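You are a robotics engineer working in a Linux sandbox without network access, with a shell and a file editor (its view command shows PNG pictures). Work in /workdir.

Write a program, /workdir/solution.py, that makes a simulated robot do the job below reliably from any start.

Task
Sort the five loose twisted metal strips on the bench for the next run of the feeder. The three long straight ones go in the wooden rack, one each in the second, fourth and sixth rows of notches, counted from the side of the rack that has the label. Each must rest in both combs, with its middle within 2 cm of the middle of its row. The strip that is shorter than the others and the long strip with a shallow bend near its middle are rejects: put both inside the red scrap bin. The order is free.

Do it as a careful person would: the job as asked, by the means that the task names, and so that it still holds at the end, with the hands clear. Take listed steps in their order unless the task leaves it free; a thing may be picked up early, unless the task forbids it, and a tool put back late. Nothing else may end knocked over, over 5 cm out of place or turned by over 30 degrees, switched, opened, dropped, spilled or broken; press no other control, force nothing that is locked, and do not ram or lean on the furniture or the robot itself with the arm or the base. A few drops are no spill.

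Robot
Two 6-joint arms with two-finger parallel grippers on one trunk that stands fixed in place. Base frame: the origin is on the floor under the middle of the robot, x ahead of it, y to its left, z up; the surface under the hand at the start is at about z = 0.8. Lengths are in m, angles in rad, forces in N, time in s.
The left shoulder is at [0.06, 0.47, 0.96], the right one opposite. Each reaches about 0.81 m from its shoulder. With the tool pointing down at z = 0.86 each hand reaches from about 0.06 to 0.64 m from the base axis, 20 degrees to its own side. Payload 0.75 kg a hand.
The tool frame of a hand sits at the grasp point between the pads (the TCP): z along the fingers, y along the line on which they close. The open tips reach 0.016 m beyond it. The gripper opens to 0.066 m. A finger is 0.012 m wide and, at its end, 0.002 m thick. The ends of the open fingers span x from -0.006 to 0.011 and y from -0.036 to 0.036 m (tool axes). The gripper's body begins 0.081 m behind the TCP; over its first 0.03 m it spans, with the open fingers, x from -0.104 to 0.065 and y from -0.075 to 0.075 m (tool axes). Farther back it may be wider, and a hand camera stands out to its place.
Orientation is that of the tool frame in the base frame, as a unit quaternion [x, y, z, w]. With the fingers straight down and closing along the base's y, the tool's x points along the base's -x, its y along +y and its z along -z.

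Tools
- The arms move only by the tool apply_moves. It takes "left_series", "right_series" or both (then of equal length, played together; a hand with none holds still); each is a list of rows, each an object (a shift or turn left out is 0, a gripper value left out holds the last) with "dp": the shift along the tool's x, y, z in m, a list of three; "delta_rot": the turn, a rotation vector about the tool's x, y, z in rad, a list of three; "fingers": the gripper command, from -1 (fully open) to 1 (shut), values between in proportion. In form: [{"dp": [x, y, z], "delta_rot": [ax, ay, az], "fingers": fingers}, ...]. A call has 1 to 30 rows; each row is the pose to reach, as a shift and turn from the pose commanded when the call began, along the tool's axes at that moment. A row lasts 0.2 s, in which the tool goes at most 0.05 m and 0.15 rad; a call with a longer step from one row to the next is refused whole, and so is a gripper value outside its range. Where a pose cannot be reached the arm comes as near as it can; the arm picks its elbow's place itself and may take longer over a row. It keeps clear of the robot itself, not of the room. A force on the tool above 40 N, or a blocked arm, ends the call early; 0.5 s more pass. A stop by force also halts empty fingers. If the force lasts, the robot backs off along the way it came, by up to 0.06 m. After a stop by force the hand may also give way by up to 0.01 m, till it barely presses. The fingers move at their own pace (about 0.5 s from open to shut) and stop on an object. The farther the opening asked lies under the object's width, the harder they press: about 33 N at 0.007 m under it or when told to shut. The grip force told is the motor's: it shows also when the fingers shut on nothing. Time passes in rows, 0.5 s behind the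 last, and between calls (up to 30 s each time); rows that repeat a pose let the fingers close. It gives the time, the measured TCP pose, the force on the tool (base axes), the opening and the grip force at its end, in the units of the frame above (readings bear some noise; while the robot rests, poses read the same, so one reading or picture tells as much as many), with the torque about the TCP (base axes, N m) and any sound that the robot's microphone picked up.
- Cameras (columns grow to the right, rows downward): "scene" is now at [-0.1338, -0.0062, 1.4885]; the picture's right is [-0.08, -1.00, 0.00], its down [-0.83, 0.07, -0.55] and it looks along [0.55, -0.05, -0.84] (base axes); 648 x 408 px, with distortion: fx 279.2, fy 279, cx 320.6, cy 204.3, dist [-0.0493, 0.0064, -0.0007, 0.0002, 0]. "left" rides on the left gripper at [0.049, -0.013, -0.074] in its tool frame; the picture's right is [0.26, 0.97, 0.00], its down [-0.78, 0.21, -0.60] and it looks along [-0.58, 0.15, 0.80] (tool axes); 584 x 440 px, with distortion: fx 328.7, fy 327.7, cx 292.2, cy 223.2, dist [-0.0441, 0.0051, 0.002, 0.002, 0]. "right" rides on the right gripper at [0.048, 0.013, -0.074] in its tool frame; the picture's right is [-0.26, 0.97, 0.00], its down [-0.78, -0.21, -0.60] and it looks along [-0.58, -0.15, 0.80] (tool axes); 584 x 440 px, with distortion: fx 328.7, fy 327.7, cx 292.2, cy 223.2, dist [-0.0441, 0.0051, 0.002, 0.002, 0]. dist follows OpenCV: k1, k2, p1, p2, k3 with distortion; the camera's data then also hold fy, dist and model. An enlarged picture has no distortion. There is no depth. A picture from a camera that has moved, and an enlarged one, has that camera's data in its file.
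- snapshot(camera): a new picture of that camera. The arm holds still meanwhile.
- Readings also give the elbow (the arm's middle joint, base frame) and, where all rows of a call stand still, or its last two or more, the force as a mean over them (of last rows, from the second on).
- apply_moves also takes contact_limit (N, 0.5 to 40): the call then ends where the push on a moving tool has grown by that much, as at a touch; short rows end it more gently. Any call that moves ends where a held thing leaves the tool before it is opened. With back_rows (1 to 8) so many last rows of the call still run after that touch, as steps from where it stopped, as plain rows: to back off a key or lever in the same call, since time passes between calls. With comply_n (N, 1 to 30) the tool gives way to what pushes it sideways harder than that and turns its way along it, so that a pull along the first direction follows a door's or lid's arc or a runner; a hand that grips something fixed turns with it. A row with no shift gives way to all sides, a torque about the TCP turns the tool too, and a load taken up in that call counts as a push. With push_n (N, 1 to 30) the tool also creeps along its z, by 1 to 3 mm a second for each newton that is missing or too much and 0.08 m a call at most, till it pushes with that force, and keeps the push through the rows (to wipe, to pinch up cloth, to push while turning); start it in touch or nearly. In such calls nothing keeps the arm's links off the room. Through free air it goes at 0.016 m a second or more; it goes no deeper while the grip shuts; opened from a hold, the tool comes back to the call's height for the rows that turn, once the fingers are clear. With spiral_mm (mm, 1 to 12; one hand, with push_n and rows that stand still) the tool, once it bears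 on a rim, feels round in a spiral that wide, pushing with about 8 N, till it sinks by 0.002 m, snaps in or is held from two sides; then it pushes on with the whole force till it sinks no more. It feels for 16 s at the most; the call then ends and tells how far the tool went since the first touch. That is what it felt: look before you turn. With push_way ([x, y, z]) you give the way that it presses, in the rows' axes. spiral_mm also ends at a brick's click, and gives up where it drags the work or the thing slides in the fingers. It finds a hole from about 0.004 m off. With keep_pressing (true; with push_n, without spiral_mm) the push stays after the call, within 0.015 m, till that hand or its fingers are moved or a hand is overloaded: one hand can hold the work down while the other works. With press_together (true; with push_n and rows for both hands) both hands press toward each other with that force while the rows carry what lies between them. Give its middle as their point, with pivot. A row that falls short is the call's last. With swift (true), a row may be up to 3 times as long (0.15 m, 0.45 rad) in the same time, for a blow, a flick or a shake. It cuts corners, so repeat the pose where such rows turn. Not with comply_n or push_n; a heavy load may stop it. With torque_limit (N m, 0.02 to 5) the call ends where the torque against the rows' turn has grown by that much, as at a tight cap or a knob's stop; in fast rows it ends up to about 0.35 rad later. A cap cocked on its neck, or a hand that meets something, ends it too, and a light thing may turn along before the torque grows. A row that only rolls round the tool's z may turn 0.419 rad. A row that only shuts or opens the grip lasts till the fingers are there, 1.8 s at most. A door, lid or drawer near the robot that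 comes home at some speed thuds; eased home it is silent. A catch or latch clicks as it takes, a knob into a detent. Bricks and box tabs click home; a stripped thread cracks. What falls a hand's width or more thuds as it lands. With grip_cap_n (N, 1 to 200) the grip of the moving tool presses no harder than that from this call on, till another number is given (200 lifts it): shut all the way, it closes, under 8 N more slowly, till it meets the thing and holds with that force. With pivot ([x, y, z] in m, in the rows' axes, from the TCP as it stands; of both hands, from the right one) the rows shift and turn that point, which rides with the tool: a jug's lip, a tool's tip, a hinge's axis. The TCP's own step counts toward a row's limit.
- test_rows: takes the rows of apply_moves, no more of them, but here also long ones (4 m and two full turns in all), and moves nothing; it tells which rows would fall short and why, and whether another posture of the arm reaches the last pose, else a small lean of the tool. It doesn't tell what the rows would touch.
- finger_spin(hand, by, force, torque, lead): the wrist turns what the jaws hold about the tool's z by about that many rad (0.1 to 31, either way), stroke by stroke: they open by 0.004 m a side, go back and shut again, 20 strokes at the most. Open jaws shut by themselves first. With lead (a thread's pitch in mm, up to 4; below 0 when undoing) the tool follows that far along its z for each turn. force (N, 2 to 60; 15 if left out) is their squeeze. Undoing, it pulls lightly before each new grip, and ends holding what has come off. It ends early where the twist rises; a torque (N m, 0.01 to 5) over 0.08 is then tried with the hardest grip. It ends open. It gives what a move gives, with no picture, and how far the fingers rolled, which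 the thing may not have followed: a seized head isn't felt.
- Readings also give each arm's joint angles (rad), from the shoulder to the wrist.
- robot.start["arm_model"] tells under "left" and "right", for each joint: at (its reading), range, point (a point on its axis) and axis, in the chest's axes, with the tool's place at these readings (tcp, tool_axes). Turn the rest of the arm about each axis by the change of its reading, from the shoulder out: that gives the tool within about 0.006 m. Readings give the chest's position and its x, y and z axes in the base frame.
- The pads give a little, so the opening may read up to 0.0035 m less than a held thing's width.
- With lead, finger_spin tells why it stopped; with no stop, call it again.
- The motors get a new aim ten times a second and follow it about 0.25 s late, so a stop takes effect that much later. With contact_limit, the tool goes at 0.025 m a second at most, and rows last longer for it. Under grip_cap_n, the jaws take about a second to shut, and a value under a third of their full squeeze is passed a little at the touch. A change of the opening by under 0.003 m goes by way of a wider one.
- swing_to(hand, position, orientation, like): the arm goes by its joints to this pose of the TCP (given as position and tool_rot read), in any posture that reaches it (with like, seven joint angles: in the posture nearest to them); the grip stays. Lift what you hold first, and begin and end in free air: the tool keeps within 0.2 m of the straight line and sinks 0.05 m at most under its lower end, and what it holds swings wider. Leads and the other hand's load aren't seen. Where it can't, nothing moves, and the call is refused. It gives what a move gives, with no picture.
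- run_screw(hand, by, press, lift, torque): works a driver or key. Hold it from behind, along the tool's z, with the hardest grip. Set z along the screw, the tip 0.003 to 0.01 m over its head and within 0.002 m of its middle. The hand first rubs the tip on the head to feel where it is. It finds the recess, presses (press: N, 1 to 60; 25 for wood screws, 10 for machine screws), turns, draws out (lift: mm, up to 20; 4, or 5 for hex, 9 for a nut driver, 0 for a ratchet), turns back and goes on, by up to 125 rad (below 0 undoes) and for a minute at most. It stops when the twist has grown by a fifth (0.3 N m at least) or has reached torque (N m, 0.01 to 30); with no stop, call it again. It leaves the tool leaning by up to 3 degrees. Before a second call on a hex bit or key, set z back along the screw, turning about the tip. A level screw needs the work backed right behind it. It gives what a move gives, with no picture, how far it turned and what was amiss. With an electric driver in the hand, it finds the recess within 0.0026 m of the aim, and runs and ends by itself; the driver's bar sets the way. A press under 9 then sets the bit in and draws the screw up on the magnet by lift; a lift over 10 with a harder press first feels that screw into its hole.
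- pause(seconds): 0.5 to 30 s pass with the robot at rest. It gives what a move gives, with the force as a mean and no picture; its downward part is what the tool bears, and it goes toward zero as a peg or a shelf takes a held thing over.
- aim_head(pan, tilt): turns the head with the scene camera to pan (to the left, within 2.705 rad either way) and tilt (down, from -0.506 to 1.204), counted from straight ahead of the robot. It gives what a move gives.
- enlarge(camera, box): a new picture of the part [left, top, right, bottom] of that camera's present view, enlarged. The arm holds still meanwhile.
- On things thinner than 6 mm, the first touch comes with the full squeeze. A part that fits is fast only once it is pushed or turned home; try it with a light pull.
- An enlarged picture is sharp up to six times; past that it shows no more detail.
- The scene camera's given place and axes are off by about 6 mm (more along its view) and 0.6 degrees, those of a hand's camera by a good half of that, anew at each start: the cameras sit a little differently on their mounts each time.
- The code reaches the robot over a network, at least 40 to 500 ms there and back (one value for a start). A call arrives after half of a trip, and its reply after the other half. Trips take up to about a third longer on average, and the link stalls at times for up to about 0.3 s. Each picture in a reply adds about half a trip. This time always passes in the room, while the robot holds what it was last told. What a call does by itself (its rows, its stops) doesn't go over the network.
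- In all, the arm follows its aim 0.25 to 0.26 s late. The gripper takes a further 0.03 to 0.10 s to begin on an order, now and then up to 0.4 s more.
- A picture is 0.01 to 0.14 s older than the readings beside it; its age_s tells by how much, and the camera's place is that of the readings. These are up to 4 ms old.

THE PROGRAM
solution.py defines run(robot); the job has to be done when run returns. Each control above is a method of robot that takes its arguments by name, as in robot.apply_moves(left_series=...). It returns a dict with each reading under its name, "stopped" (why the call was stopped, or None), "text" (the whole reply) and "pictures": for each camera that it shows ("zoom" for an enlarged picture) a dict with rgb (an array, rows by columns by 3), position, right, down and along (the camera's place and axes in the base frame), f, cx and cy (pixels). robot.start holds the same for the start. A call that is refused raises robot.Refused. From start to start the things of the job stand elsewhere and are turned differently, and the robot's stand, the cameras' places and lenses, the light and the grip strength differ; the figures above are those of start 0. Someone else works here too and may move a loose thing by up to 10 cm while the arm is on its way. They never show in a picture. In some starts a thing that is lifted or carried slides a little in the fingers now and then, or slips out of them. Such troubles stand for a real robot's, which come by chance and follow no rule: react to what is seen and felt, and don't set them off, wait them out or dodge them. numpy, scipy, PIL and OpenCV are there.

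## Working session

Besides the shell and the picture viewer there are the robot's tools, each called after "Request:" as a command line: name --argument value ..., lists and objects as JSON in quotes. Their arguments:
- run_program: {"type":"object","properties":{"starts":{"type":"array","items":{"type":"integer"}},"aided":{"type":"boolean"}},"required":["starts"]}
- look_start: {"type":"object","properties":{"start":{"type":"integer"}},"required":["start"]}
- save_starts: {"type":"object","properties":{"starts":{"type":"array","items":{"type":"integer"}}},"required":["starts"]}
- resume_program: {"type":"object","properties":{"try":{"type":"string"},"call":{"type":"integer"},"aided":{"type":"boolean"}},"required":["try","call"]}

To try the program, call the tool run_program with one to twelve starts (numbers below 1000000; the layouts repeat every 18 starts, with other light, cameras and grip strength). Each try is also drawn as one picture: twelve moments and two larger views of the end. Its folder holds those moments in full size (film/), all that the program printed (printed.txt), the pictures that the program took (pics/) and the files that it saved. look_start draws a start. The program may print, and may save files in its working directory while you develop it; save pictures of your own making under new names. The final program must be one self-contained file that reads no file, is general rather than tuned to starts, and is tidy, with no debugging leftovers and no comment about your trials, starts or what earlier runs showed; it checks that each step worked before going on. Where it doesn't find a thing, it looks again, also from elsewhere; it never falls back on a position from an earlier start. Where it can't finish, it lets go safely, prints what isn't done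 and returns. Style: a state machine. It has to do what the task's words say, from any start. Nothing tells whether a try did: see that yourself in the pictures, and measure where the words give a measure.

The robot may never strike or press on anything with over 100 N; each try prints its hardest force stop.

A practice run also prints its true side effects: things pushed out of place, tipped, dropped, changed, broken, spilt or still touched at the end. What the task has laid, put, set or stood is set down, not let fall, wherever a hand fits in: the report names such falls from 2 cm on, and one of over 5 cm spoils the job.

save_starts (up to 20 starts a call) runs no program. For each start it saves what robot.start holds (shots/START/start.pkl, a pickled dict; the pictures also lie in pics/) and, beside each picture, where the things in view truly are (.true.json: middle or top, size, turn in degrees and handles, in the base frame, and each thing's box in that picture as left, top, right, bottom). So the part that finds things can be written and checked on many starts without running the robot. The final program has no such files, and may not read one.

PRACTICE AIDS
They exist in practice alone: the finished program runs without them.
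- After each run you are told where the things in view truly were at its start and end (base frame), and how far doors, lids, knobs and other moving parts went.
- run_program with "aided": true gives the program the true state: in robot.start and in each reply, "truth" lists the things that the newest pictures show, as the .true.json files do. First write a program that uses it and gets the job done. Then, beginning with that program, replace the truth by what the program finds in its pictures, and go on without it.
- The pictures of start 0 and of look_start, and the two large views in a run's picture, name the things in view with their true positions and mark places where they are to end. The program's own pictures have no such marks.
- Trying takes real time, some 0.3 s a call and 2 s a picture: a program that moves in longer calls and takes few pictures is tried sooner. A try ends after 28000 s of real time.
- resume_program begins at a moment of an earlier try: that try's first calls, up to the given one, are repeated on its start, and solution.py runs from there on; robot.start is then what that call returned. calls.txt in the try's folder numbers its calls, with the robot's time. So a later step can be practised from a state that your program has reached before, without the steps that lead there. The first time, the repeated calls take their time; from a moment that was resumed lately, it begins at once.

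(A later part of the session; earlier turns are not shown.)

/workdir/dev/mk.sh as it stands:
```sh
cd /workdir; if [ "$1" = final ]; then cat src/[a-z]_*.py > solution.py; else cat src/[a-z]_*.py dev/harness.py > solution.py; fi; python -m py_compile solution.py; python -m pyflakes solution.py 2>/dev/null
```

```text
truly, at the start (base frame, m): twisted metal strip middle [0.435, -0.378, 0.809], turned -90.0 degrees; sixth rack groove top [0.64, -0.33, 0.824], turned -90.0 degrees; twisted metal strip middle [0.362, -0.378, 0.809], turned -90.0 degrees; fourth rack groove top [0.58, -0.33, 0.824], turned -90.0 degrees; twisted metal strip middle [0.213, -0.349, 0.809], turned -90.0 degrees; second rack groove top [0.52, -0.33, 0.824], turned -90.0 degrees; short twisted strip middle [0.262, 0.002, 0.809], turned -112.0 degrees; red scrap bin middle [0.52, 0.07, 0.862], turned 0.0 degrees; bent twisted strip middle [0.368, 0.064, 0.809], turned -84.0 degrees; red emergency stop middle [0.628, 0.408, 0.892], slid to 0.0 (shut 0.0, open 0.008); second tube brush tuft middle [0.471, 0.352, 0.814], slid to -0.0 (shut 0.0, open 0.002); first tube brush tuft middle [0.479, 0.352, 0.814], slid to -0.0 (shut 0.0, open 0.002); black lift switch middle [0.628, 0.475, 0.876], turned to 0.0 degrees (shut 0.0, open 60.0); brass push rod middle [0.524, 0.5, 0.81], turned -89.0 degrees; third tube brush tuft middle [0.471, 0.352, 0.806], slid to -0.0 (shut 0.0, open 0.002); green feed button middle [0.628, 0.54, 0.87], slid to -0.0 (shut 0.0, open 0.005)
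truly, at the end (base frame, m): twisted metal strip middle [0.643, -0.326, 0.833], turned -90.0 degrees; sixth rack groove top [0.642, -0.33, 0.824], turned -90.0 degrees; twisted metal strip middle [0.581, -0.329, 0.833], turned -90.0 degrees; fourth rack groove top [0.582, -0.33, 0.824], turned -90.0 degrees; twisted metal strip middle [0.521, -0.331, 0.833], turned -90.0 degrees; second rack groove top [0.522, -0.331, 0.824], turned -90.0 degrees; short twisted strip middle [0.567, 0.11, 0.813], turned -90.0 degrees; red scrap bin middle [0.52, 0.07, 0.862], turned 0.0 degrees; bent twisted strip middle [0.572, 0.076, 0.824], turned -93.0 degrees; second tube brush tuft middle [0.471, 0.352, 0.814], slid to -0.0 (shut 0.0, open 0.002); first tube brush tuft middle [0.479, 0.352, 0.814], slid to -0.0 (shut 0.0, open 0.002); third tube brush tuft middle [0.471, 0.352, 0.806], slid to -0.0 (shut 0.0, open 0.002); fourth tube brush tuft middle [0.479, 0.352, 0.806], slid to -0.0 (shut 0.0, open 0.002); brass push rod middle [0.524, 0.5, 0.81], turned -89.0 degrees; red emergency stop middle [0.628, 0.408, 0.892], slid to 0.0 (shut 0.0, open 0.008); black lift switch middle [0.628, 0.475, 0.876], turned to 0.0 degrees (shut 0.0, open 60.0)
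truly, parts that move: red emergency stop slides from 0 (shut) to 8 (open) mm: 0 at the start, 0 to 0 on the way, 0 at the end; second tube brush tuft slides from 0 (shut) to 2 (open) mm: -0 at the start, -0 to -0 on the way, -0 at the end; first tube brush tuft slides from 0 (shut) to 2 (open) mm: -0 at the start, -0 to -0 on the way, -0 at the end; black lift switch turns from 0 (shut) to 60 (open) degrees: 0 at the start, 0 to 0 on the way, 0 at the end; third tube brush tuft slides from 0 (shut) to 2 (open) mm: -0 at the start, -0 to -0 on the way, -0 at the end; green feed button slides from 0 (shut) to 5 (open) mm: -0 at the start, -0 to -0 on the way, -0 at the end; black pusher bar slides from 0 (shut) to 68 (open) mm: 0 at the start, 0 to 0 on the way, 0 at the end; wooden strip lift slides from 0 (shut) to 50 (open) mm: -0 at the start, -0 to -0 on the way, -0 at the end
Done: three strips are racked, two are in the bin.

start 64660: the program ran to its end; ended at 639 s after 266 calls; force stops 0; side effects: none; picture: runs/022_start64660/film.png
truly, at the start (base frame, m): twisted metal strip middle [0.438, -0.36, 0.809], turned -90.0 degrees; sixth rack groove top [0.64, -0.33, 0.824], turned -90.0 degrees; twisted metal strip middle [0.313, -0.356, 0.809], turned -90.0 degrees; fourth rack groove top [0.58, -0.33, 0.824], turned -90.0 degrees; twisted metal strip middle [0.247, -0.345, 0.809], turned -90.0 degrees; second rack groove top [0.52, -0.33, 0.824], turned -90.0 degrees; short twisted strip middle [0.231, 0.027, 0.809], turned 92.0 degrees; red scrap bin middle [0.52, 0.07, 0.862], turned 0.0 degrees; bent twisted strip middle [0.372, -0.022, 0.809], turned 78.0 degrees; second tube brush tuft middle [0.471, 0.352, 0.814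], slid to -0.0 (shut 0.0, open 0.002); first tube brush tuft middle [0.479, 0.352, 0.814], slid to -0.0 (shut 0.0, open 0.002); third tube brush tuft middle [0.471, 0.352, 0.806], slid to -0.0 (shut 0.0, open 0.002); brass push rod middle [0.524, 0.5, 0.81], turned -89.0 degrees; red emergency stop middle [0.628, 0.408, 0.892], slid to 0.0 (shut 0.0, open 0.008); wooden strip rack middle [0.565, -0.33, 0.816], turned -90.0 degrees; black lift switch middle [0.628, 0.475, 0.876], turned to 0.0 degrees (shut 0.0, open 60.0)
truly, at the end (base frame, m): twisted metal strip middle [0.64, -0.329, 0.833], turned -90.0 degrees; sixth rack groove top [0.64, -0.33, 0.824], turned -90.0 degrees; twisted metal strip middle [0.58, -0.329, 0.833], turned -90.0 degrees; fourth rack groove top [0.58, -0.33, 0.824], turned -90.0 degrees; twisted metal strip middle [0.521, -0.331, 0.833], turned -90.0 degrees; second rack groove top [0.52, -0.33, 0.824], turned -90.0 degrees; short twisted strip middle [0.566, 0.111, 0.813], turned 89.0 degrees; red scrap bin middle [0.52, 0.07, 0.862], turned 0.0 degrees; bent twisted strip middle [0.565, 0.079, 0.822], turned 93.0 degrees; second tube brush tuft middle [0.471, 0.352, 0.814], slid to -0.0 (shut 0.0, open 0.002); first tube brush tuft middle [0.479, 0.352, 0.814], slid to -0.0 (shut 0.0, open 0.002); third tube brush tuft middle [0.471, 0.352, 0.806], slid to -0.0 (shut 0.0, open 0.002); brass push rod middle [0.524, 0.5, 0.81], turned -89.0 degrees; red emergency stop middle [0.628, 0.408, 0.892], slid to 0.0 (shut 0.0, open 0.008); black lift switch middle [0.628, 0.475, 0.876], turned to 0.0 degrees (shut 0.0, open 60.0); marker pen middle [0.29, 0.75, 0.809], turned -90.0 degrees
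truly, parts that move: second tube brush tuft slides from 0 (shut) to 2 (open) mm: -0 at the start, -0 to -0 on the way, -0 at the end; first tube brush tuft slides from 0 (shut) to 2 (open) mm: -0 at the start, -0 to -0 on the way, -0 at the end; third tube brush tuft slides from 0 (shut) to 2 (open) mm: -0 at the start, -0 to -0 on the way, -0 at the end; red emergency stop slides from 0 (shut) to 8 (open) mm: 0 at the start, 0 to 0 on the way, 0 at the end; black lift switch turns from 0 (shut) to 60 (open) degrees: 0 at the start, 0 to 0 on the way, 0 at the end; green feed button slides from 0 (shut) to 5 (open) mm: -0 at the start, -0 to -0 on the way, -0 at the end; black pusher bar slides from 0 (shut) to 68 (open) mm: 0 at the start, 0 to 0 on the way, 0 at the end; fourth tube brush tuft slides from 0 (shut) to 2 (open) mm: -0 at the start, -0 to -0 on the way, -0 at the end
Done: three strips are racked, two are in the bin.

start 126849: the program ran to its end; ended at 766 s after 321 calls; force stops 4, the hardest at 40 N; side effects: none; picture: runs/022_start126849/film.png
truly, at the start (base frame, m): twisted metal strip middle [0.46, -0.38, 0.809], turned -90.0 degrees; sixth rack groove top [0.69, -0.33, 0.824], turned -90.0 degrees; twisted metal strip middle [0.39, -0.375, 0.809], turned -90.0 degrees; fourth rack groove top [0.63, -0.33, 0.824], turned -90.0 degrees; twisted metal strip middle [0.257, -0.338, 0.809], turned -90.0 degrees; second rack groove top [0.57, -0.33, 0.824], turned -90.0 degrees; short twisted strip middle [0.31, 0.093, 0.809], turned -96.0 degrees; red scrap bin middle [0.57, 0.07, 0.862], turned 0.0 degrees; bent twisted strip middle [0.408, 0.078, 0.809], turned -98.0 degrees; first tube brush tuft middle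 [0.529, 0.352, 0.814], slid to -0.0 (shut 0.0, open 0.002); third tube brush tuft middle [0.521, 0.352, 0.806], slid to -0.0 (shut 0.0, open 0.002); marker pen middle [0.34, 0.75, 0.809], turned -90.0 degrees; brass push rod middle [0.574, 0.5, 0.81], turned -89.0 degrees
truly, at the end (base frame, m): twisted metal strip middle [0.69, -0.329, 0.833], turned -90.0 degrees; sixth rack groove top [0.69, -0.33, 0.824], turned -90.0 degrees; twisted metal strip middle [0.629, -0.332, 0.833], turned -90.0 degrees; fourth rack groove top [0.63, -0.33, 0.824], turned -90.0 degrees; twisted metal strip middle [0.569, -0.329, 0.833], turned -90.0 degrees; second rack groove top [0.57, -0.33, 0.824], turned -90.0 degrees; short twisted strip middle [0.618, 0.11, 0.813], turned -90.0 degrees; red scrap bin middle [0.57, 0.07, 0.862], turned 0.0 degrees; bent twisted strip middle [0.638, 0.08, 0.812], turned -93.0 degrees; second tube brush tuft middle [0.521, 0.352, 0.814], slid to -0.0 (shut 0.0, open 0.002); first tube brush tuft middle [0.529, 0.352, 0.814], slid to -0.0 (shut 0.0, open 0.002); third tube brush tuft middle [0.521, 0.352, 0.806], slid to -0.0 (shut 0.0, open 0.002); fourth tube brush tuft middle [0.529, 0.352, 0.806], slid to -0.0 (shut 0.0, open 0.002); marker pen middle [0.34, 0.75, 0.809], turned -90.0 degrees; brass push rod middle [0.574, 0.5, 0.81], turned -89.0 degrees
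truly, parts that move: first tube brush tuft slides from 0 (shut) to 2 (open) mm: -0 at the start, -0 to -0 on the way, -0 at the end; third tube brush tuft slides from 0 (shut) to 2 (open) mm: -0 at the start, -0 to -0 on the way, -0 at the end; second tube brush tuft slides from 0 (shut) to 2 (open) mm: -0 at the start, -0 to -0 on the way, -0 at the end; red emergency stop slides from 0 (shut) to 8 (open) mm: 0 at the start, 0 to 0 on the way, 0 at the end; black lift switch turns from 0 (shut) to 60 (open) degrees: 0 at the start, 0 to 0 on the way, 0 at the end; green feed button slides from 0 (shut) to 5 (open) mm: -0 at the start, -0 to -0 on the way, -0 at the end; fourth tube brush tuft slides from 0 (shut) to 2 (open) mm: -0 at the start, -0 to -0 on the way, -0 at the end; blue reset button slides from 0 (shut) to 5 (open) mm: -0 at the start, -0 to -0 on the way, -0 at the end
lay: the left arm stopped: stopped in row 3 (left hand): the force on the tool passed its limit at 40 N (the readings are from after the stop); the commanded pose is now the measured one
carry: the left arm stopped: stopped in row 5 (left hand): the force on the tool passed its limit at 40 N (the readings are from after the stop); the commanded pose is now the measured one
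carry: the left arm stopped: stopped in row 3 (left hand): the force on the tool passed its limit at 40 N (the readings are from after the stop); the commanded pose is now the measured one
check_bin: the left arm stopped: stopped in row 5 (left hand): the force on the tool passed its limit at 40 N (the readings are from after the stop); the commanded pose is now the measured one
Done: three strips are racked, two are in the bin.

start 893762: the program ran to its end; ended at 608 s after 260 calls; force stops 0; side effects: none; picture: runs/022_start893762/film.png
truly, at the start (base frame, m): twisted metal strip middle [0.441, -0.285, 0.809], turned -90.0 degrees; sixth rack groove top [0.64, -0.23, 0.824], turned -90.0 degrees; twisted metal strip middle [0.35, -0.28, 0.809], turned -90.0 degrees; fourth rack groove top [0.58, -0.23, 0.824], turned -90.0 degrees; twisted metal strip middle [0.272, -0.266, 0.809], turned -90.0 degrees; second rack groove top [0.52, -0.23, 0.824], turned -90.0 degrees; short twisted strip middle [0.26, 0.177, 0.809], turned 94.0 degrees; red scrap bin middle [0.52, 0.17, 0.862], turned 0.0 degrees; bent twisted strip middle [0.378, 0.068, 0.809], turned -83.0 degrees; wooden strip rack middle [0.565, -0.23, 0.816], turned -90.0 degrees
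truly, at the end (base frame, m): twisted metal strip middle [0.639, -0.232, 0.833], turned -90.0 degrees; sixth rack groove top [0.64, -0.23, 0.824], turned -90.0 degrees; twisted metal strip middle [0.581, -0.23, 0.833], turned -90.0 degrees; fourth rack groove top [0.58, -0.23, 0.824], turned -90.0 degrees; twisted metal strip middle [0.519, -0.231, 0.833], turned -90.0 degrees; second rack groove top [0.52, -0.23, 0.824], turned -90.0 degrees; short twisted strip middle [0.573, 0.209, 0.813], turned 87.0 degrees; red scrap bin middle [0.52, 0.17, 0.862], turned 0.0 degrees; bent twisted strip middle [0.563, 0.18, 0.815], turned -95.0 degrees; second tube brush tuft middle [0.471, 0.452, 0.814], slid to -0.0 (shut 0.0, open 0.002); first tube brush tuft middle [0.479, 0.452, 0.814], slid to -0.0 (shut 0.0, open 0.002); third tube brush tuft middle [0.471, 0.452, 0.806], slid to -0.0 (shut 0.0, open 0.002); fourth tube brush tuft middle [0.479, 0.452, 0.806], slid to -0.0 (shut 0.0, open 0.002); red emergency stop middle [0.628, 0.508, 0.892], slid to 0.0 (shut 0.0, open 0.008); pliers middle [0.571, -0.483, 0.808], turned 0.0 degrees; black lift switch middle [0.628, 0.575, 0.876], turned to 0.0 degrees (shut 0.0, open 60.0)
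truly, parts that move: first tube brush tuft slides from 0 (shut) to 2 (open) mm: -0 at the start, -0 to -0 on the way, -0 at the end; third tube brush tuft slides from 0 (shut) to 2 (open) mm: -0 at the start, -0 to -0 on the way, -0 at the end; red emergency stop slides from 0 (shut) to 8 (open) mm: 0 at the start, 0 to 0 on the way, 0 at the end; black lift switch turns from 0 (shut) to 60 (open) degrees: 0 at the start, 0 to 0 on the way, 0 at the end; second tube brush tuft slides from 0 (shut) to 2 (open) mm: -0 at the start, -0 to -0 on the way, -0 at the end; wooden strip lift slides from 0 (shut) to 50 (open) mm: -0 at the start, -0 to -0 on the way, -0 at the end; fourth tube brush tuft slides from 0 (shut) to 2 (open) mm: -0 at the start, -0 to -0 on the way, -0 at the end; green feed button slides from 0 (shut) to 5 (open) mm: -0 at the start, -0 to -0 on the way, -0 at the end
Done: three strips are racked, two are in the bin.

start 801797: the program ran to its end; ended at 516 s after 251 calls; force stops 0; side effects: none; picture: runs/022_start801797/film.png
truly, at the start (base frame, m): twisted metal strip middle [0.434, -0.388, 0.809], turned -90.0 degrees; sixth rack groove top [0.64, -0.33, 0.824], turned -90.0 degrees; twisted metal strip middle [0.358, -0.382, 0.809], turned -90.0 degrees; fourth rack groove top [0.58, -0.33, 0.824], turned -90.0 degrees; twisted metal strip middle [0.231, -0.344, 0.809], turned -90.0 degrees; second rack groove top [0.52, -0.33, 0.824], turned -90.0 degrees; short twisted strip middle [0.241, 0.054, 0.809], turned 73.0 degrees; red scrap bin middle [0.53, 0.091, 0.862], turned -179.0 degrees; bent twisted strip middle [0.353, 0.083, 0.809], turned -94.0 degrees; red emergency stop middle [0.628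, 0.408, 0.892], slid to 0.0 (shut 0.0, open 0.008); second tube brush tuft middle [0.471, 0.352, 0.814], slid to -0.0 (shut 0.0, open 0.002); first tube brush tuft middle [0.479, 0.352, 0.814], slid to -0.0 (shut 0.0, open 0.002); black lift switch middle [0.628, 0.475, 0.876], turned to 0.0 degrees (shut 0.0, open 60.0); brass push rod middle [0.524, 0.5, 0.81], turned -89.0 degrees; third tube brush tuft middle [0.471, 0.352, 0.806], slid to -0.0 (shut 0.0, open 0.002); fourth tube brush tuft middle [0.479, 0.352, 0.806], slid to -0.0 (shut 0.0, open 0.002)
truly, at the end (base frame, m): twisted metal strip middle [0.639, -0.331, 0.833], turned -90.0 degrees; sixth rack groove top [0.64, -0.33, 0.824], turned -90.0 degrees; twisted metal strip middle [0.58, -0.331, 0.833], turned -90.0 degrees; fourth rack groove top [0.58, -0.33, 0.824], turned -90.0 degrees; twisted metal strip middle [0.519, -0.33, 0.833], turned -90.0 degrees; second rack groove top [0.52, -0.33, 0.824], turned -90.0 degrees; short twisted strip middle [0.56, 0.132, 0.813], turned 90.0 degrees; red scrap bin middle [0.53, 0.091, 0.862], turned -179.0 degrees; bent twisted strip middle [0.533, 0.093, 0.813], turned -88.0 degrees; second tube brush tuft middle [0.471, 0.352, 0.814], slid to -0.0 (shut 0.0, open 0.002); first tube brush tuft middle [0.479, 0.352, 0.814], slid to -0.0 (shut 0.0, open 0.002); third tube brush tuft middle [0.471, 0.352, 0.806], slid to -0.0 (shut 0.0, open 0.002); brass push rod middle [0.524, 0.5, 0.81], turned -89.0 degrees; red emergency stop middle [0.628, 0.408, 0.892], slid to 0.0 (shut 0.0, open 0.008); black lift switch middle [0.628, 0.475, 0.876], turned to 0.0 degrees (shut 0.0, open 60.0); green feed button middle [0.628, 0.54, 0.87], slid to -0.0 (shut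 0.0, open 0.005)
truly, parts that move: red emergency stop slides from 0 (shut) to 8 (open) mm: 0 at the start, 0 to 0 on the way, 0 at the end; second tube brush tuft slides from 0 (shut) to 2 (open) mm: -0 at the start, -0 to -0 on the way, -0 at the end; first tube brush tuft slides from 0 (shut) to 2 (open) mm: -0 at the start, -0 to -0 on the way, -0 at the end; black lift switch turns from 0 (shut) to 60 (open) degrees: 0 at the start, 0 to 0 on the way, 0 at the end; third tube brush tuft slides from 0 (shut) to 2 (open) mm: -0 at the start, -0 to -0 on the way, -0 at the end; fourth tube brush tuft slides from 0 (shut) to 2 (open) mm: -0 at the start, -0 to -0 on the way, -0 at the end; green feed button slides from 0 (shut) to 5 (open) mm: -0 at the start, -0 to -0 on the way, -0 at the end; wooden strip lift slides from 0 (shut) to 50 (open) mm: -0 at the start, -0 to -0 on the way, -0 at the end
Done: three strips are racked, two are in the bin.

start 742574: the program ran to its end; ended at 639 s after 263 calls; force stops 0; side effects: none; picture: runs/022_start742574/film.png
truly, at the start (base frame, m): twisted metal strip middle [0.447, -0.276, 0.809], turned -90.0 degrees; sixth rack groove top [0.64, -0.23, 0.824], turned -90.0 degrees; twisted metal strip middle [0.35, -0.271, 0.809], turned -90.0 degrees; fourth rack groove top [0.58, -0.23, 0.824], turned -90.0 degrees; twisted metal strip middle [0.277, -0.271, 0.809], turned -90.0 degrees; second rack groove top [0.52, -0.23, 0.824], turned -90.0 degrees; short twisted strip middle [0.241, 0.046, 0.809], turned 73.0 degrees; red scrap bin middle [0.524, 0.21, 0.862], turned -174.0 degrees; bent twisted strip middle [0.379, 0.17, 0.809], turned -90.0 degrees; wooden strip rack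 middle [0.565, -0.23, 0.816], turned -90.0 degrees
truly, at the end (base frame, m): twisted metal strip middle [0.639, -0.229, 0.833], turned -90.0 degrees; sixth rack groove top [0.64, -0.23, 0.824], turned -90.0 degrees; twisted metal strip middle [0.58, -0.232, 0.833], turned -90.0 degrees; fourth rack groove top [0.58, -0.23, 0.824], turned -90.0 degrees; twisted metal strip middle [0.519, -0.231, 0.833], turned -90.0 degrees; second rack groove top [0.52, -0.23, 0.824], turned -90.0 degrees; short twisted strip middle [0.575, 0.255, 0.813], turned 95.0 degrees; red scrap bin middle [0.524, 0.21, 0.862], turned -174.0 degrees; bent twisted strip middle [0.592, 0.223, 0.824], turned -88.0 degrees; second tube brush tuft middle [0.471, 0.452, 0.814], slid to -0.0 (shut 0.0, open 0.002); first tube brush tuft middle [0.479, 0.452, 0.814], slid to -0.0 (shut 0.0, open 0.002); third tube brush tuft middle [0.471, 0.452, 0.806], slid to -0.0 (shut 0.0, open 0.002); fourth tube brush tuft middle [0.479, 0.452, 0.806], slid to -0.0 (shut 0.0, open 0.002); red emergency stop middle [0.628, 0.508, 0.892], slid to 0.0 (shut 0.0, open 0.008); pliers middle [0.571, -0.483, 0.808], turned 0.0 degrees; black lift switch middle [0.628, 0.575, 0.876], turned to 0.0 degrees (shut 0.0, open 60.0)
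truly, parts that move: second tube brush tuft slides from 0 (shut) to 2 (open) mm: -0 at the start, -0 to -0 on the way, -0 at the end; first tube brush tuft slides from 0 (shut) to 2 (open) mm: -0 at the start, -0 to -0 on the way, -0 at the end; third tube brush tuft slides from 0 (shut) to 2 (open) mm: -0 at the start, -0 to -0 on the way, -0 at the end; red emergency stop slides from 0 (shut) to 8 (open) mm: 0 at the start, 0 to 0 on the way, 0 at the end; black lift switch turns from 0 (shut) to 60 (open) degrees: 0 at the start, 0 to 0 on the way, 0 at the end; wooden strip lift slides from 0 (shut) to 50 (open) mm: -0 at the start, -0 to -0 on the way, -0 at the end; green feed button slides from 0 (shut) to 5 (open) mm: -0 at the start, -0 to -0 on the way, -0 at the end; fourth tube brush tuft slides from 0 (shut) to 2 (open) mm: -0 at the start, -0 to -0 on the way, -0 at the end
Done: three strips are racked, two are in the bin.

start 305160: the program ran to its end; ended at 611 s after 258 calls; force stops 0; side effects: none; picture: runs/022_start305160/film.png
truly, at the start (base frame, m): twisted metal strip middle [0.431, -0.325, 0.809], turned -90.0 degrees; sixth rack groove top [0.64, -0.28, 0.824], turned -90.0 degrees; twisted metal strip middle [0.328, -0.314, 0.809], turned -90.0 degrees; fourth rack groove top [0.58, -0.28, 0.824], turned -90.0 degrees; twisted metal strip middle [0.231, -0.302, 0.809], turned -90.0 degrees; second rack groove top [0.52, -0.28, 0.824], turned -90.0 degrees; short twisted strip middle [0.265, 0.236, 0.809], turned -99.0 degrees; red scrap bin middle [0.52, 0.12, 0.862], turned 0.0 degrees; bent twisted strip middle [0.379, 0.12, 0.809], turned -90.0 degrees; wooden strip rack middle [0.565, -0.28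, 0.816], turned -90.0 degrees
truly, at the end (base frame, m): twisted metal strip middle [0.642, -0.28, 0.833], turned -90.0 degrees; sixth rack groove top [0.641, -0.28, 0.824], turned -90.0 degrees; twisted metal strip middle [0.582, -0.279, 0.833], turned -90.0 degrees; fourth rack groove top [0.581, -0.28, 0.824], turned -90.0 degrees; twisted metal strip middle [0.52, -0.278, 0.833], turned -90.0 degrees; second rack groove top [0.521, -0.28, 0.824], turned -90.0 degrees; short twisted strip middle [0.575, 0.16, 0.813], turned -91.0 degrees; red scrap bin middle [0.52, 0.12, 0.862], turned 0.0 degrees; bent twisted strip middle [0.562, 0.131, 0.813], turned -93.0 degrees; second tube brush tuft middle [0.471, 0.402, 0.814], slid to -0.0 (shut 0.0, open 0.002); first tube brush tuft middle [0.479, 0.402, 0.814], slid to -0.0 (shut 0.0, open 0.002); third tube brush tuft middle [0.471, 0.402, 0.806], slid to -0.0 (shut 0.0, open 0.002); red emergency stop middle [0.628, 0.458, 0.892], slid to 0.0 (shut 0.0, open 0.008); brass push rod middle [0.524, 0.55, 0.81], turned -89.0 degrees; pliers middle [0.571, -0.533, 0.808], turned 0.0 degrees; black lift switch middle [0.628, 0.525, 0.876], turned to 0.0 degrees (shut 0.0, open 60.0)
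truly, parts that move: first tube brush tuft slides from 0 (shut) to 2 (open) mm: -0 at the start, -0 to -0 on the way, -0 at the end; third tube brush tuft slides from 0 (shut) to 2 (open) mm: -0 at the start, -0 to -0 on the way, -0 at the end; red emergency stop slides from 0 (shut) to 8 (open) mm: 0 at the start, 0 to 0 on the way, 0 at the end; black lift switch turns from 0 (shut) to 60 (open) degrees: 0 at the start, 0 to 0 on the way, 0 at the end; green feed button slides from 0 (shut) to 5 (open) mm: -0 at the start, -0 to -0 on the way, -0 at the end; second tube brush tuft slides from 0 (shut) to 2 (open) mm: -0 at the start, -0 to -0 on the way, -0 at the end; black pusher bar slides from 0 (shut) to 68 (open) mm: 0 at the start, 0 to 0 on the way, 0 at the end; blue reset button slides from 0 (shut) to 5 (open) mm: -0 at the start, -0 to -0 on the way, -0 at the end
Done: three strips are racked, two are in the bin.

start 854580: the program ran to its end; ended at 591 s after 269 calls; force stops 0; side effects: none; picture: runs/022_start854580/film.png
truly, at the start (base frame, m): twisted metal strip middle [0.42, -0.329, 0.809], turned -90.0 degrees; sixth rack groove top [0.64, -0.28, 0.824], turned -90.0 degrees; twisted metal strip middle [0.35, -0.33, 0.809], turned -90.0 degrees; fourth rack groove top [0.58, -0.28, 0.824], turned -90.0 degrees; twisted metal strip middle [0.229, -0.288, 0.809], turned -90.0 degrees; second rack groove top [0.52, -0.28, 0.824], turned -90.0 degrees; short twisted strip middle [0.278, 0.104, 0.809], turned -108.0 degrees; red scrap bin middle [0.533, 0.157, 0.862], turned -179.0 degrees; bent twisted strip middle [0.379, 0.12, 0.809], turned -90.0 degrees; second tube brush tuft middle [0.471, 0.402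, 0.814], slid to -0.0 (shut 0.0, open 0.002); first tube brush tuft middle [0.479, 0.402, 0.814], slid to -0.0 (shut 0.0, open 0.002); third tube brush tuft middle [0.471, 0.402, 0.806], slid to -0.0 (shut 0.0, open 0.002); wooden strip rack middle [0.565, -0.28, 0.816], turned -90.0 degrees; red emergency stop middle [0.628, 0.458, 0.892], slid to 0.0 (shut 0.0, open 0.008); brass push rod middle [0.524, 0.55, 0.81], turned -89.0 degrees; black lift switch middle [0.628, 0.525, 0.876], turned to 0.0 degrees (shut 0.0, open 60.0)
truly, at the end (base frame, m): twisted metal strip middle [0.646, -0.276, 0.833], turned -90.0 degrees; sixth rack groove top [0.647, -0.28, 0.824], turned -90.0 degrees; twisted metal strip middle [0.586, -0.278, 0.833], turned -90.0 degrees; fourth rack groove top [0.587, -0.28, 0.824], turned -90.0 degrees; twisted metal strip middle [0.526, -0.28, 0.833], turned -90.0 degrees; second rack groove top [0.527, -0.279, 0.824], turned -90.0 degrees; short twisted strip middle [0.6, 0.201, 0.813], turned -88.0 degrees; red scrap bin middle [0.533, 0.157, 0.862], turned -179.0 degrees; bent twisted strip middle [0.587, 0.168, 0.813], turned -90.0 degrees; second tube brush tuft middle [0.471, 0.402, 0.814], slid to -0.0 (shut 0.0, open 0.002); first tube brush tuft middle [0.479, 0.402, 0.814], slid to -0.0 (shut 0.0, open 0.002); third tube brush tuft middle [0.471, 0.402, 0.806], slid to -0.0 (shut 0.0, open 0.002); red emergency stop middle [0.628, 0.458, 0.892], slid to 0.0 (shut 0.0, open 0.008); brass push rod middle [0.524, 0.55, 0.81], turned -89.0 degrees; pliers middle [0.571, -0.533, 0.808], turned 0.0 degrees; black lift switch middle [0.628, 0.525, 0.876], turned to 0.0 degrees (shut 0.0, open 60.0)
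truly, parts that move: second tube brush tuft slides from 0 (shut) to 2 (open) mm: -0 at the start, -0 to -0 on the way, -0 at the end; first tube brush tuft slides from 0 (shut) to 2 (open) mm: -0 at the start, -0 to -0 on the way, -0 at the end; third tube brush tuft slides from 0 (shut) to 2 (open) mm: -0 at the start, -0 to -0 on the way, -0 at the end; red emergency stop slides from 0 (shut) to 8 (open) mm: 0 at the start, 0 to 0 on the way, 0 at the end; black lift switch turns from 0 (shut) to 60 (open) degrees: 0 at the start, 0 to 0 on the way, 0 at the end; black pusher bar slides from 0 (shut) to 68 (open) mm: 0 at the start, 0 to 0 on the way, 0 at the end; green feed button slides from 0 (shut) to 5 (open) mm: -0 at the start, -0 to -0 on the way, -0 at the end; fourth tube brush tuft slides from 0 (shut) to 2 (open) mm: -0 at the start, -0 to -0 on the way, -0 at the end
Done: three strips are racked, two are in the bin.

start 410393: the program ran to its end; ended at 618 s after 276 calls; force stops 0; side effects: none; picture: runs/022_start410393/film.png
truly, at the start (base frame, m): twisted metal strip middle [0.425, -0.325, 0.809], turned -90.0 degrees; sixth rack groove top [0.64, -0.28, 0.824], turned -90.0 degrees; twisted metal strip middle [0.332, -0.322, 0.809], turned -90.0 degrees; fourth rack groove top [0.58, -0.28, 0.824], turned -90.0 degrees; twisted metal strip middle [0.207, -0.275, 0.809], turned -90.0 degrees; second rack groove top [0.52, -0.28, 0.824], turned -90.0 degrees; short twisted strip middle [0.236, 0.197, 0.809], turned 98.0 degrees; red scrap bin middle [0.525, 0.129, 0.862], turned 1.0 degrees; bent twisted strip middle [0.373, 0.119, 0.809], turned 98.0 degrees; wooden strip rack middle [0.565, -0.28, 0.816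], turned -90.0 degrees
truly, at the end (base frame, m): twisted metal strip middle [0.639, -0.28, 0.833], turned -90.0 degrees; sixth rack groove top [0.64, -0.28, 0.824], turned -90.0 degrees; twisted metal strip middle [0.58, -0.278, 0.833], turned -90.0 degrees; fourth rack groove top [0.58, -0.28, 0.824], turned -90.0 degrees; twisted metal strip middle [0.519, -0.28, 0.833], turned -90.0 degrees; second rack groove top [0.52, -0.28, 0.824], turned -90.0 degrees; short twisted strip middle [0.577, 0.168, 0.813], turned 91.0 degrees; red scrap bin middle [0.525, 0.129, 0.862], turned 1.0 degrees; bent twisted strip middle [0.586, 0.131, 0.819], turned 89.0 degrees; second tube brush tuft middle [0.471, 0.402, 0.814], slid to -0.0 (shut 0.0, open 0.002); first tube brush tuft middle [0.479, 0.402, 0.814], slid to -0.0 (shut 0.0, open 0.002); third tube brush tuft middle [0.471, 0.402, 0.806], slid to -0.0 (shut 0.0, open 0.002); red emergency stop middle [0.628, 0.458, 0.892], slid to 0.0 (shut 0.0, open 0.008); brass push rod middle [0.524, 0.55, 0.81], turned -89.0 degrees; black lift switch middle [0.628, 0.525, 0.876], turned to 0.0 degrees (shut 0.0, open 60.0); pliers middle [0.571, -0.533, 0.808], turned 0.0 degrees
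truly, parts that move: second tube brush tuft slides from 0 (shut) to 2 (open) mm: -0 at the start, -0 to -0 on the way, -0 at the end; first tube brush tuft slides from 0 (shut) to 2 (open) mm: -0 at the start, -0 to -0 on the way, -0 at the end; third tube brush tuft slides from 0 (shut) to 2 (open) mm: -0 at the start, -0 to -0 on the way, -0 at the end; red emergency stop slides from 0 (shut) to 8 (open) mm: 0 at the start, 0 to 0 on the way, 0 at the end; black lift switch turns from 0 (shut) to 60 (open) degrees: 0 at the start, 0 to 0 on the way, 0 at the end; green feed button slides from 0 (shut) to 5 (open) mm: -0 at the start, -0 to -0 on the way, -0 at the end; fourth tube brush tuft slides from 0 (shut) to 2 (open) mm: -0 at the start, -0 to -0 on the way, -0 at the end; wooden strip lift slides from 0 (shut) to 50 (open) mm: -0 at the start, -0 to -0 on the way, -0 at the end
Done: three strips are racked, two are in the bin.
```

View /workdir/runs/022_start126849/film.png

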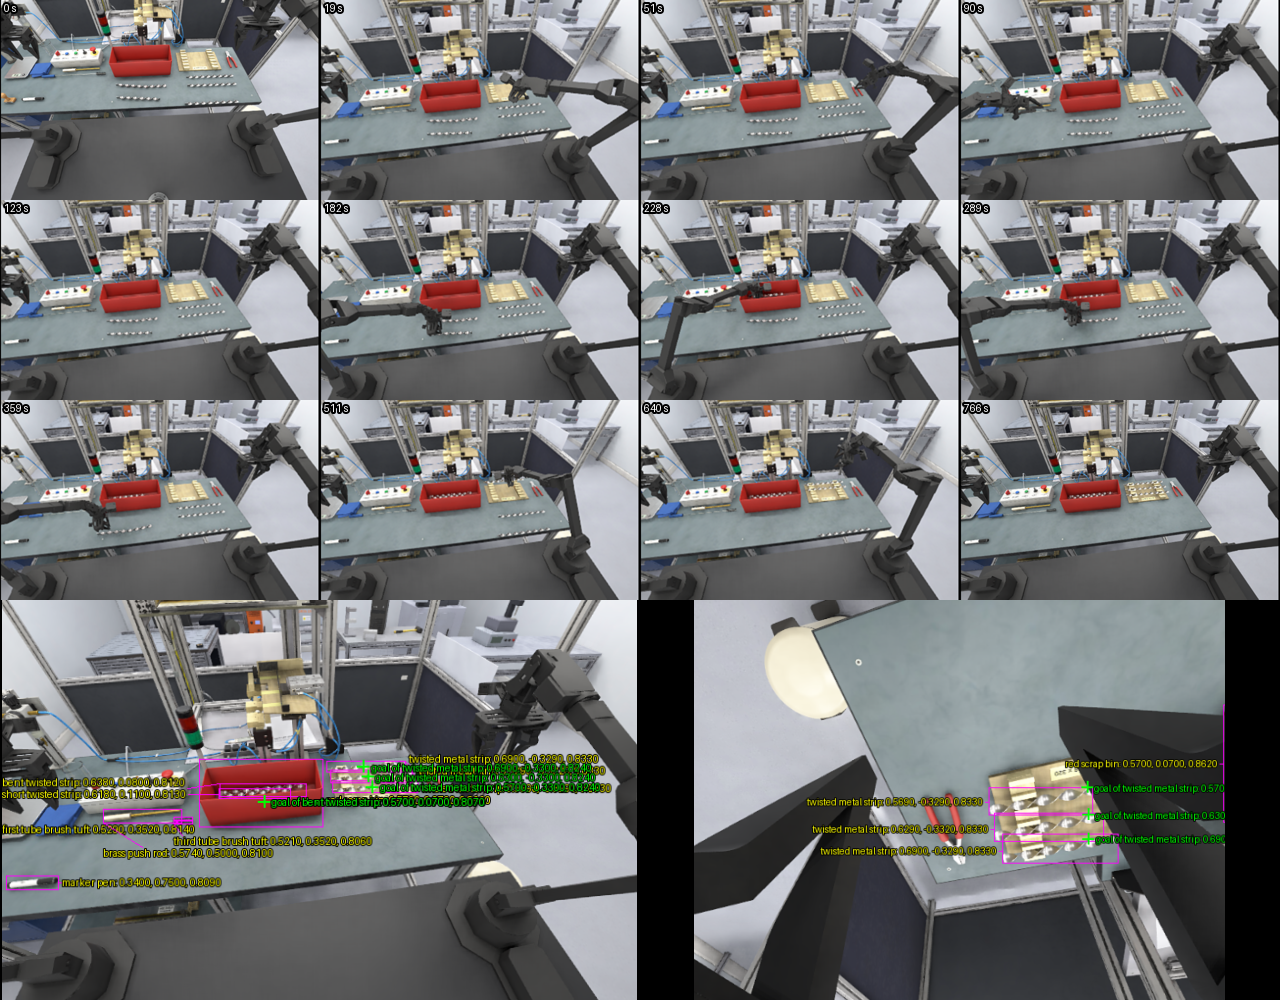

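```bash
cd /workdir; ls runs/022_start126849 runs/022_start126849/film; grep -n -i "stop" runs/022_start126849/calls.txt | cut -c1-260; sed -n 85,175p runs/022_start126849/calls.txt | cut -c1-160
```

```text
runs/022_start126849:
calls.txt
film
film.png
pics
printed.txt
solution.py

runs/022_start126849/film:
00_0s.png
01_19s.png
02_51s.png
03_90s.png
04_123s.png
05_182s.png
06_228s.png
07_289s.png
08_359s.png
09_511s.png
10_640s.png
11_766s.png
85 222.6 s apply_moves
86 223.9 s apply_moves
87 225.3 s apply_moves
88 225.7 s snapshot
89 227.9 s apply_moves
90 229.1 s apply_moves
91 231.4 s apply_moves
92 235.2 s apply_moves
93 237.9 s apply_moves
94 244.0 s apply_moves
95 249.2 s apply_moves
96 250.5 s apply_moves
97 250.8 s snapshot
98 259.5 s apply_moves
99 261.6 s apply_moves
100 261.9 s enlarge
101 262.4 s enlarge
102 273.3 s apply_moves
103 274.4 s apply_moves
104 276.0 s apply_moves
105 276.3 s enlarge
106 277.2 s snapshot
107 280.1 s apply_moves
108 282.3 s apply_moves
109 283.6 s apply_moves
110 285.1 s apply_moves
111 285.4 s enlarge
112 286.2 s snapshot
113 289.3 s apply_moves
114 291.1 s apply_moves
115 292.6 s apply_moves
116 294.5 s apply_moves
117 296.4 s apply_moves
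118 296.7 s snapshot
119 297.3 s enlarge
120 304.1 s apply_moves
121 304.4 s enlarge
122 305.4 s snapshot
123 306.0 s enlarge
124 310.3 s apply_moves
125 311.6 s apply_moves
126 311.9 s snapshot
127 312.5 s enlarge
128 316.9 s swing_to
129 319.5 s apply_moves
130 320.9 s apply_moves
131 321.3 s snapshot
132 321.9 s enlarge
133 326.6 s swing_to
134 328.2 s apply_moves
135 329.4 s apply_moves
136 329.8 s snapshot
137 330.4 s enlarge
138 335.0 s swing_to
139 339.1 s apply_moves
140 339.5 s snapshot
141 340.1 s enlarge
142 344.7 s apply_moves
143 345.9 s apply_moves
144 347.2 s apply_moves
145 348.5 s apply_moves
146 349.7 s apply_moves
147 351.0 s apply_moves
148 351.3 s snapshot
149 353.5 s apply_moves
150 354.8 s apply_moves
151 356.6 s apply_moves
152 358.9 s apply_moves
153 361.4 s apply_moves
154 366.2 s apply_moves
155 366.5 s enlarge
156 367.1 s enlarge
157 377.7 s enlarge
158 388.3 s apply_moves
159 389.3 s apply_moves
160 389.7 s enlarge
161 390.7 s snapshot
162 394.0 s apply_moves
163 396.3 s apply_moves
164 396.6 s enlarge
165 397.7 s snapshot
166 401.1 s apply_moves
167 403.0 s apply_moves
168 404.3 s apply_moves
169 406.1 s apply_moves
170 408.0 s apply_moves
171 408.4 s snapshot
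172 409.0 s enlarge
173 417.7 s apply_moves
174 418.0 s enlarge
175 419.0 s snapshot
```

```bash
cd /workdir; sh dev/mk.sh; tail -3 solution.py
```

```text
    try: J.run()
    except Exception: print(_tb.format_exc()[-1500:])
    finally: _pk.dump(R.log,open('log.pkl','wb')); print('picks',J.picks,'time',R.t)
```

Request:
run_program --starts '[126849,634678]' --aided true

```text
start 126849: the program ran to its end; ended at 675 s after 266 calls; force stops 0; side effects: none; picture: runs/023_start126849/film.png
truly, at the start (base frame, m): twisted metal strip middle [0.46, -0.38, 0.809], turned -90.0 degrees; sixth rack groove top [0.69, -0.33, 0.824], turned -90.0 degrees; twisted metal strip middle [0.39, -0.375, 0.809], turned -90.0 degrees; fourth rack groove top [0.63, -0.33, 0.824], turned -90.0 degrees; twisted metal strip middle [0.257, -0.338, 0.809], turned -90.0 degrees; second rack groove top [0.57, -0.33, 0.824], turned -90.0 degrees; short twisted strip middle [0.31, 0.093, 0.809], turned -96.0 degrees; red scrap bin middle [0.57, 0.07, 0.862], turned 0.0 degrees; bent twisted strip middle [0.408, 0.078, 0.809], turned -98.0 degrees; first tube brush tuft middle [0.529, 0.352, 0.814], slid to -0.0 (shut 0.0, open 0.002); third tube brush tuft middle [0.521, 0.352, 0.806], slid to -0.0 (shut 0.0, open 0.002); marker pen middle [0.34, 0.75, 0.809], turned -90.0 degrees; brass push rod middle [0.574, 0.5, 0.81], turned -89.0 degrees
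truly, at the end (base frame, m): twisted metal strip middle [0.69, -0.33, 0.833], turned -90.0 degrees; sixth rack groove top [0.69, -0.33, 0.824], turned -90.0 degrees; twisted metal strip middle [0.63, -0.33, 0.833], turned -90.0 degrees; fourth rack groove top [0.63, -0.33, 0.824], turned -90.0 degrees; twisted metal strip middle [0.569, -0.33, 0.833], turned -90.0 degrees; second rack groove top [0.57, -0.33, 0.824], turned -90.0 degrees; short twisted strip middle [0.617, 0.109, 0.813], turned -95.0 degrees; red scrap bin middle [0.57, 0.07, 0.862], turned 0.0 degrees; bent twisted strip middle [0.635, 0.083, 0.819], turned -90.0 degrees; second tube brush tuft middle [0.521, 0.352, 0.814], slid to -0.0 (shut 0.0, open 0.002); first tube brush tuft middle [0.529, 0.352, 0.814], slid to -0.0 (shut 0.0, open 0.002); third tube brush tuft middle [0.521, 0.352, 0.806], slid to -0.0 (shut 0.0, open 0.002); marker pen middle [0.34, 0.75, 0.809], turned -90.0 degrees; brass push rod middle [0.574, 0.5, 0.81], turned -89.0 degrees
truly, parts that move: first tube brush tuft slides from 0 (shut) to 2 (open) mm: -0 at the start, -0 to -0 on the way, -0 at the end; third tube brush tuft slides from 0 (shut) to 2 (open) mm: -0 at the start, -0 to -0 on the way, -0 at the end; second tube brush tuft slides from 0 (shut) to 2 (open) mm: -0 at the start, -0 to -0 on the way, -0 at the end; red emergency stop slides from 0 (shut) to 8 (open) mm: 0 at the start, 0 to 0 on the way, 0 at the end; black lift switch turns from 0 (shut) to 60 (open) degrees: 0 at the start, 0 to 0 on the way, 0 at the end; green feed button slides from 0 (shut) to 5 (open) mm: -0 at the start, -0 to -0 on the way, -0 at the end; blue reset button slides from 0 (shut) to 5 (open) mm: -0 at the start,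 -0 to -0 on the way, -0 at the end; wooden strip lift slides from 0 (shut) to 50 (open) mm: -0 at the start, -0 to -0 on the way, -0 at the end
Done: three strips are racked, two are in the bin.
picks 5 time 667.8

start 634678: the program ran to its end; ended at 584 s after 267 calls; force stops 0; side effects: none; picture: runs/023_start634678/film.png
truly, at the start (base frame, m): twisted metal strip middle [0.475, -0.378, 0.809], turned -90.0 degrees; sixth rack groove top [0.69, -0.33, 0.824], turned -90.0 degrees; twisted metal strip middle [0.361, -0.383, 0.809], turned -90.0 degrees; fourth rack groove top [0.63, -0.33, 0.824], turned -90.0 degrees; twisted metal strip middle [0.293, -0.379, 0.809], turned -90.0 degrees; second rack groove top [0.57, -0.33, 0.824], turned -90.0 degrees; short twisted strip middle [0.293, 0.028, 0.809], turned -98.0 degrees; red scrap bin middle [0.57, 0.07, 0.862], turned 0.0 degrees; bent twisted strip middle [0.408, 0.078, 0.809], turned -93.0 degrees; second tube brush tuft middle [0.521, 0.352, 0.814], slid to -0.0 (shut 0.0, open 0.002); first tube brush tuft middle [0.529, 0.352, 0.814], slid to -0.0 (shut 0.0, open 0.002); third tube brush tuft middle [0.521, 0.352, 0.806], slid to -0.0 (shut 0.0, open 0.002); brass push rod middle [0.574, 0.5, 0.81], turned -89.0 degrees; marker pen middle [0.34, 0.75, 0.809], turned -90.0 degrees
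truly, at the end (base frame, m): twisted metal strip middle [0.691, -0.331, 0.833], turned -90.0 degrees; sixth rack groove top [0.692, -0.33, 0.824], turned -90.0 degrees; twisted metal strip middle [0.632, -0.329, 0.833], turned -90.0 degrees; fourth rack groove top [0.632, -0.33, 0.824], turned -90.0 degrees; twisted metal strip middle [0.571, -0.328, 0.833], turned -90.0 degrees; second rack groove top [0.572, -0.33, 0.824], turned -90.0 degrees; short twisted strip middle [0.617, 0.111, 0.813], turned -90.0 degrees; red scrap bin middle [0.57, 0.07, 0.862], turned 0.0 degrees; bent twisted strip middle [0.626, 0.075, 0.82], turned -87.0 degrees; second tube brush tuft middle [0.521, 0.352, 0.814], slid to -0.0 (shut 0.0, open 0.002); first tube brush tuft middle [0.529, 0.352, 0.814], slid to -0.0 (shut 0.0, open 0.002); third tube brush tuft middle [0.521, 0.352, 0.806], slid to -0.0 (shut 0.0, open 0.002); fourth tube brush tuft middle [0.529, 0.352, 0.806], slid to -0.0 (shut 0.0, open 0.002); marker pen middle [0.34, 0.75, 0.809], turned -90.0 degrees; brass push rod middle [0.574, 0.5, 0.81], turned -89.0 degrees
truly, parts that move: second tube brush tuft slides from 0 (shut) to 2 (open) mm: -0 at the start, -0 to -0 on the way, -0 at the end; first tube brush tuft slides from 0 (shut) to 2 (open) mm: -0 at the start, -0 to -0 on the way, -0 at the end; third tube brush tuft slides from 0 (shut) to 2 (open) mm: -0 at the start, -0 to -0 on the way, -0 at the end; black pusher bar slides from 0 (shut) to 68 (open) mm: 0 at the start, 0 to 0 on the way, 0 at the end; red emergency stop slides from 0 (shut) to 8 (open) mm: 0 at the start, 0 to 0 on the way, 0 at the end; black lift switch turns from 0 (shut) to 60 (open) degrees: 0 at the start, 0 to 0 on the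 way, 0 at the end; wooden strip lift slides from 0 (shut) to 50 (open) mm: -0 at the start, -0 to -0 on the way, -0 at the end; green feed button slides from 0 (shut) to 5 (open) mm: -0 at the start, -0 to -0 on the way, -0 at the end
Done: three strips are racked, two are in the bin.
picks 5 time 580.0
```

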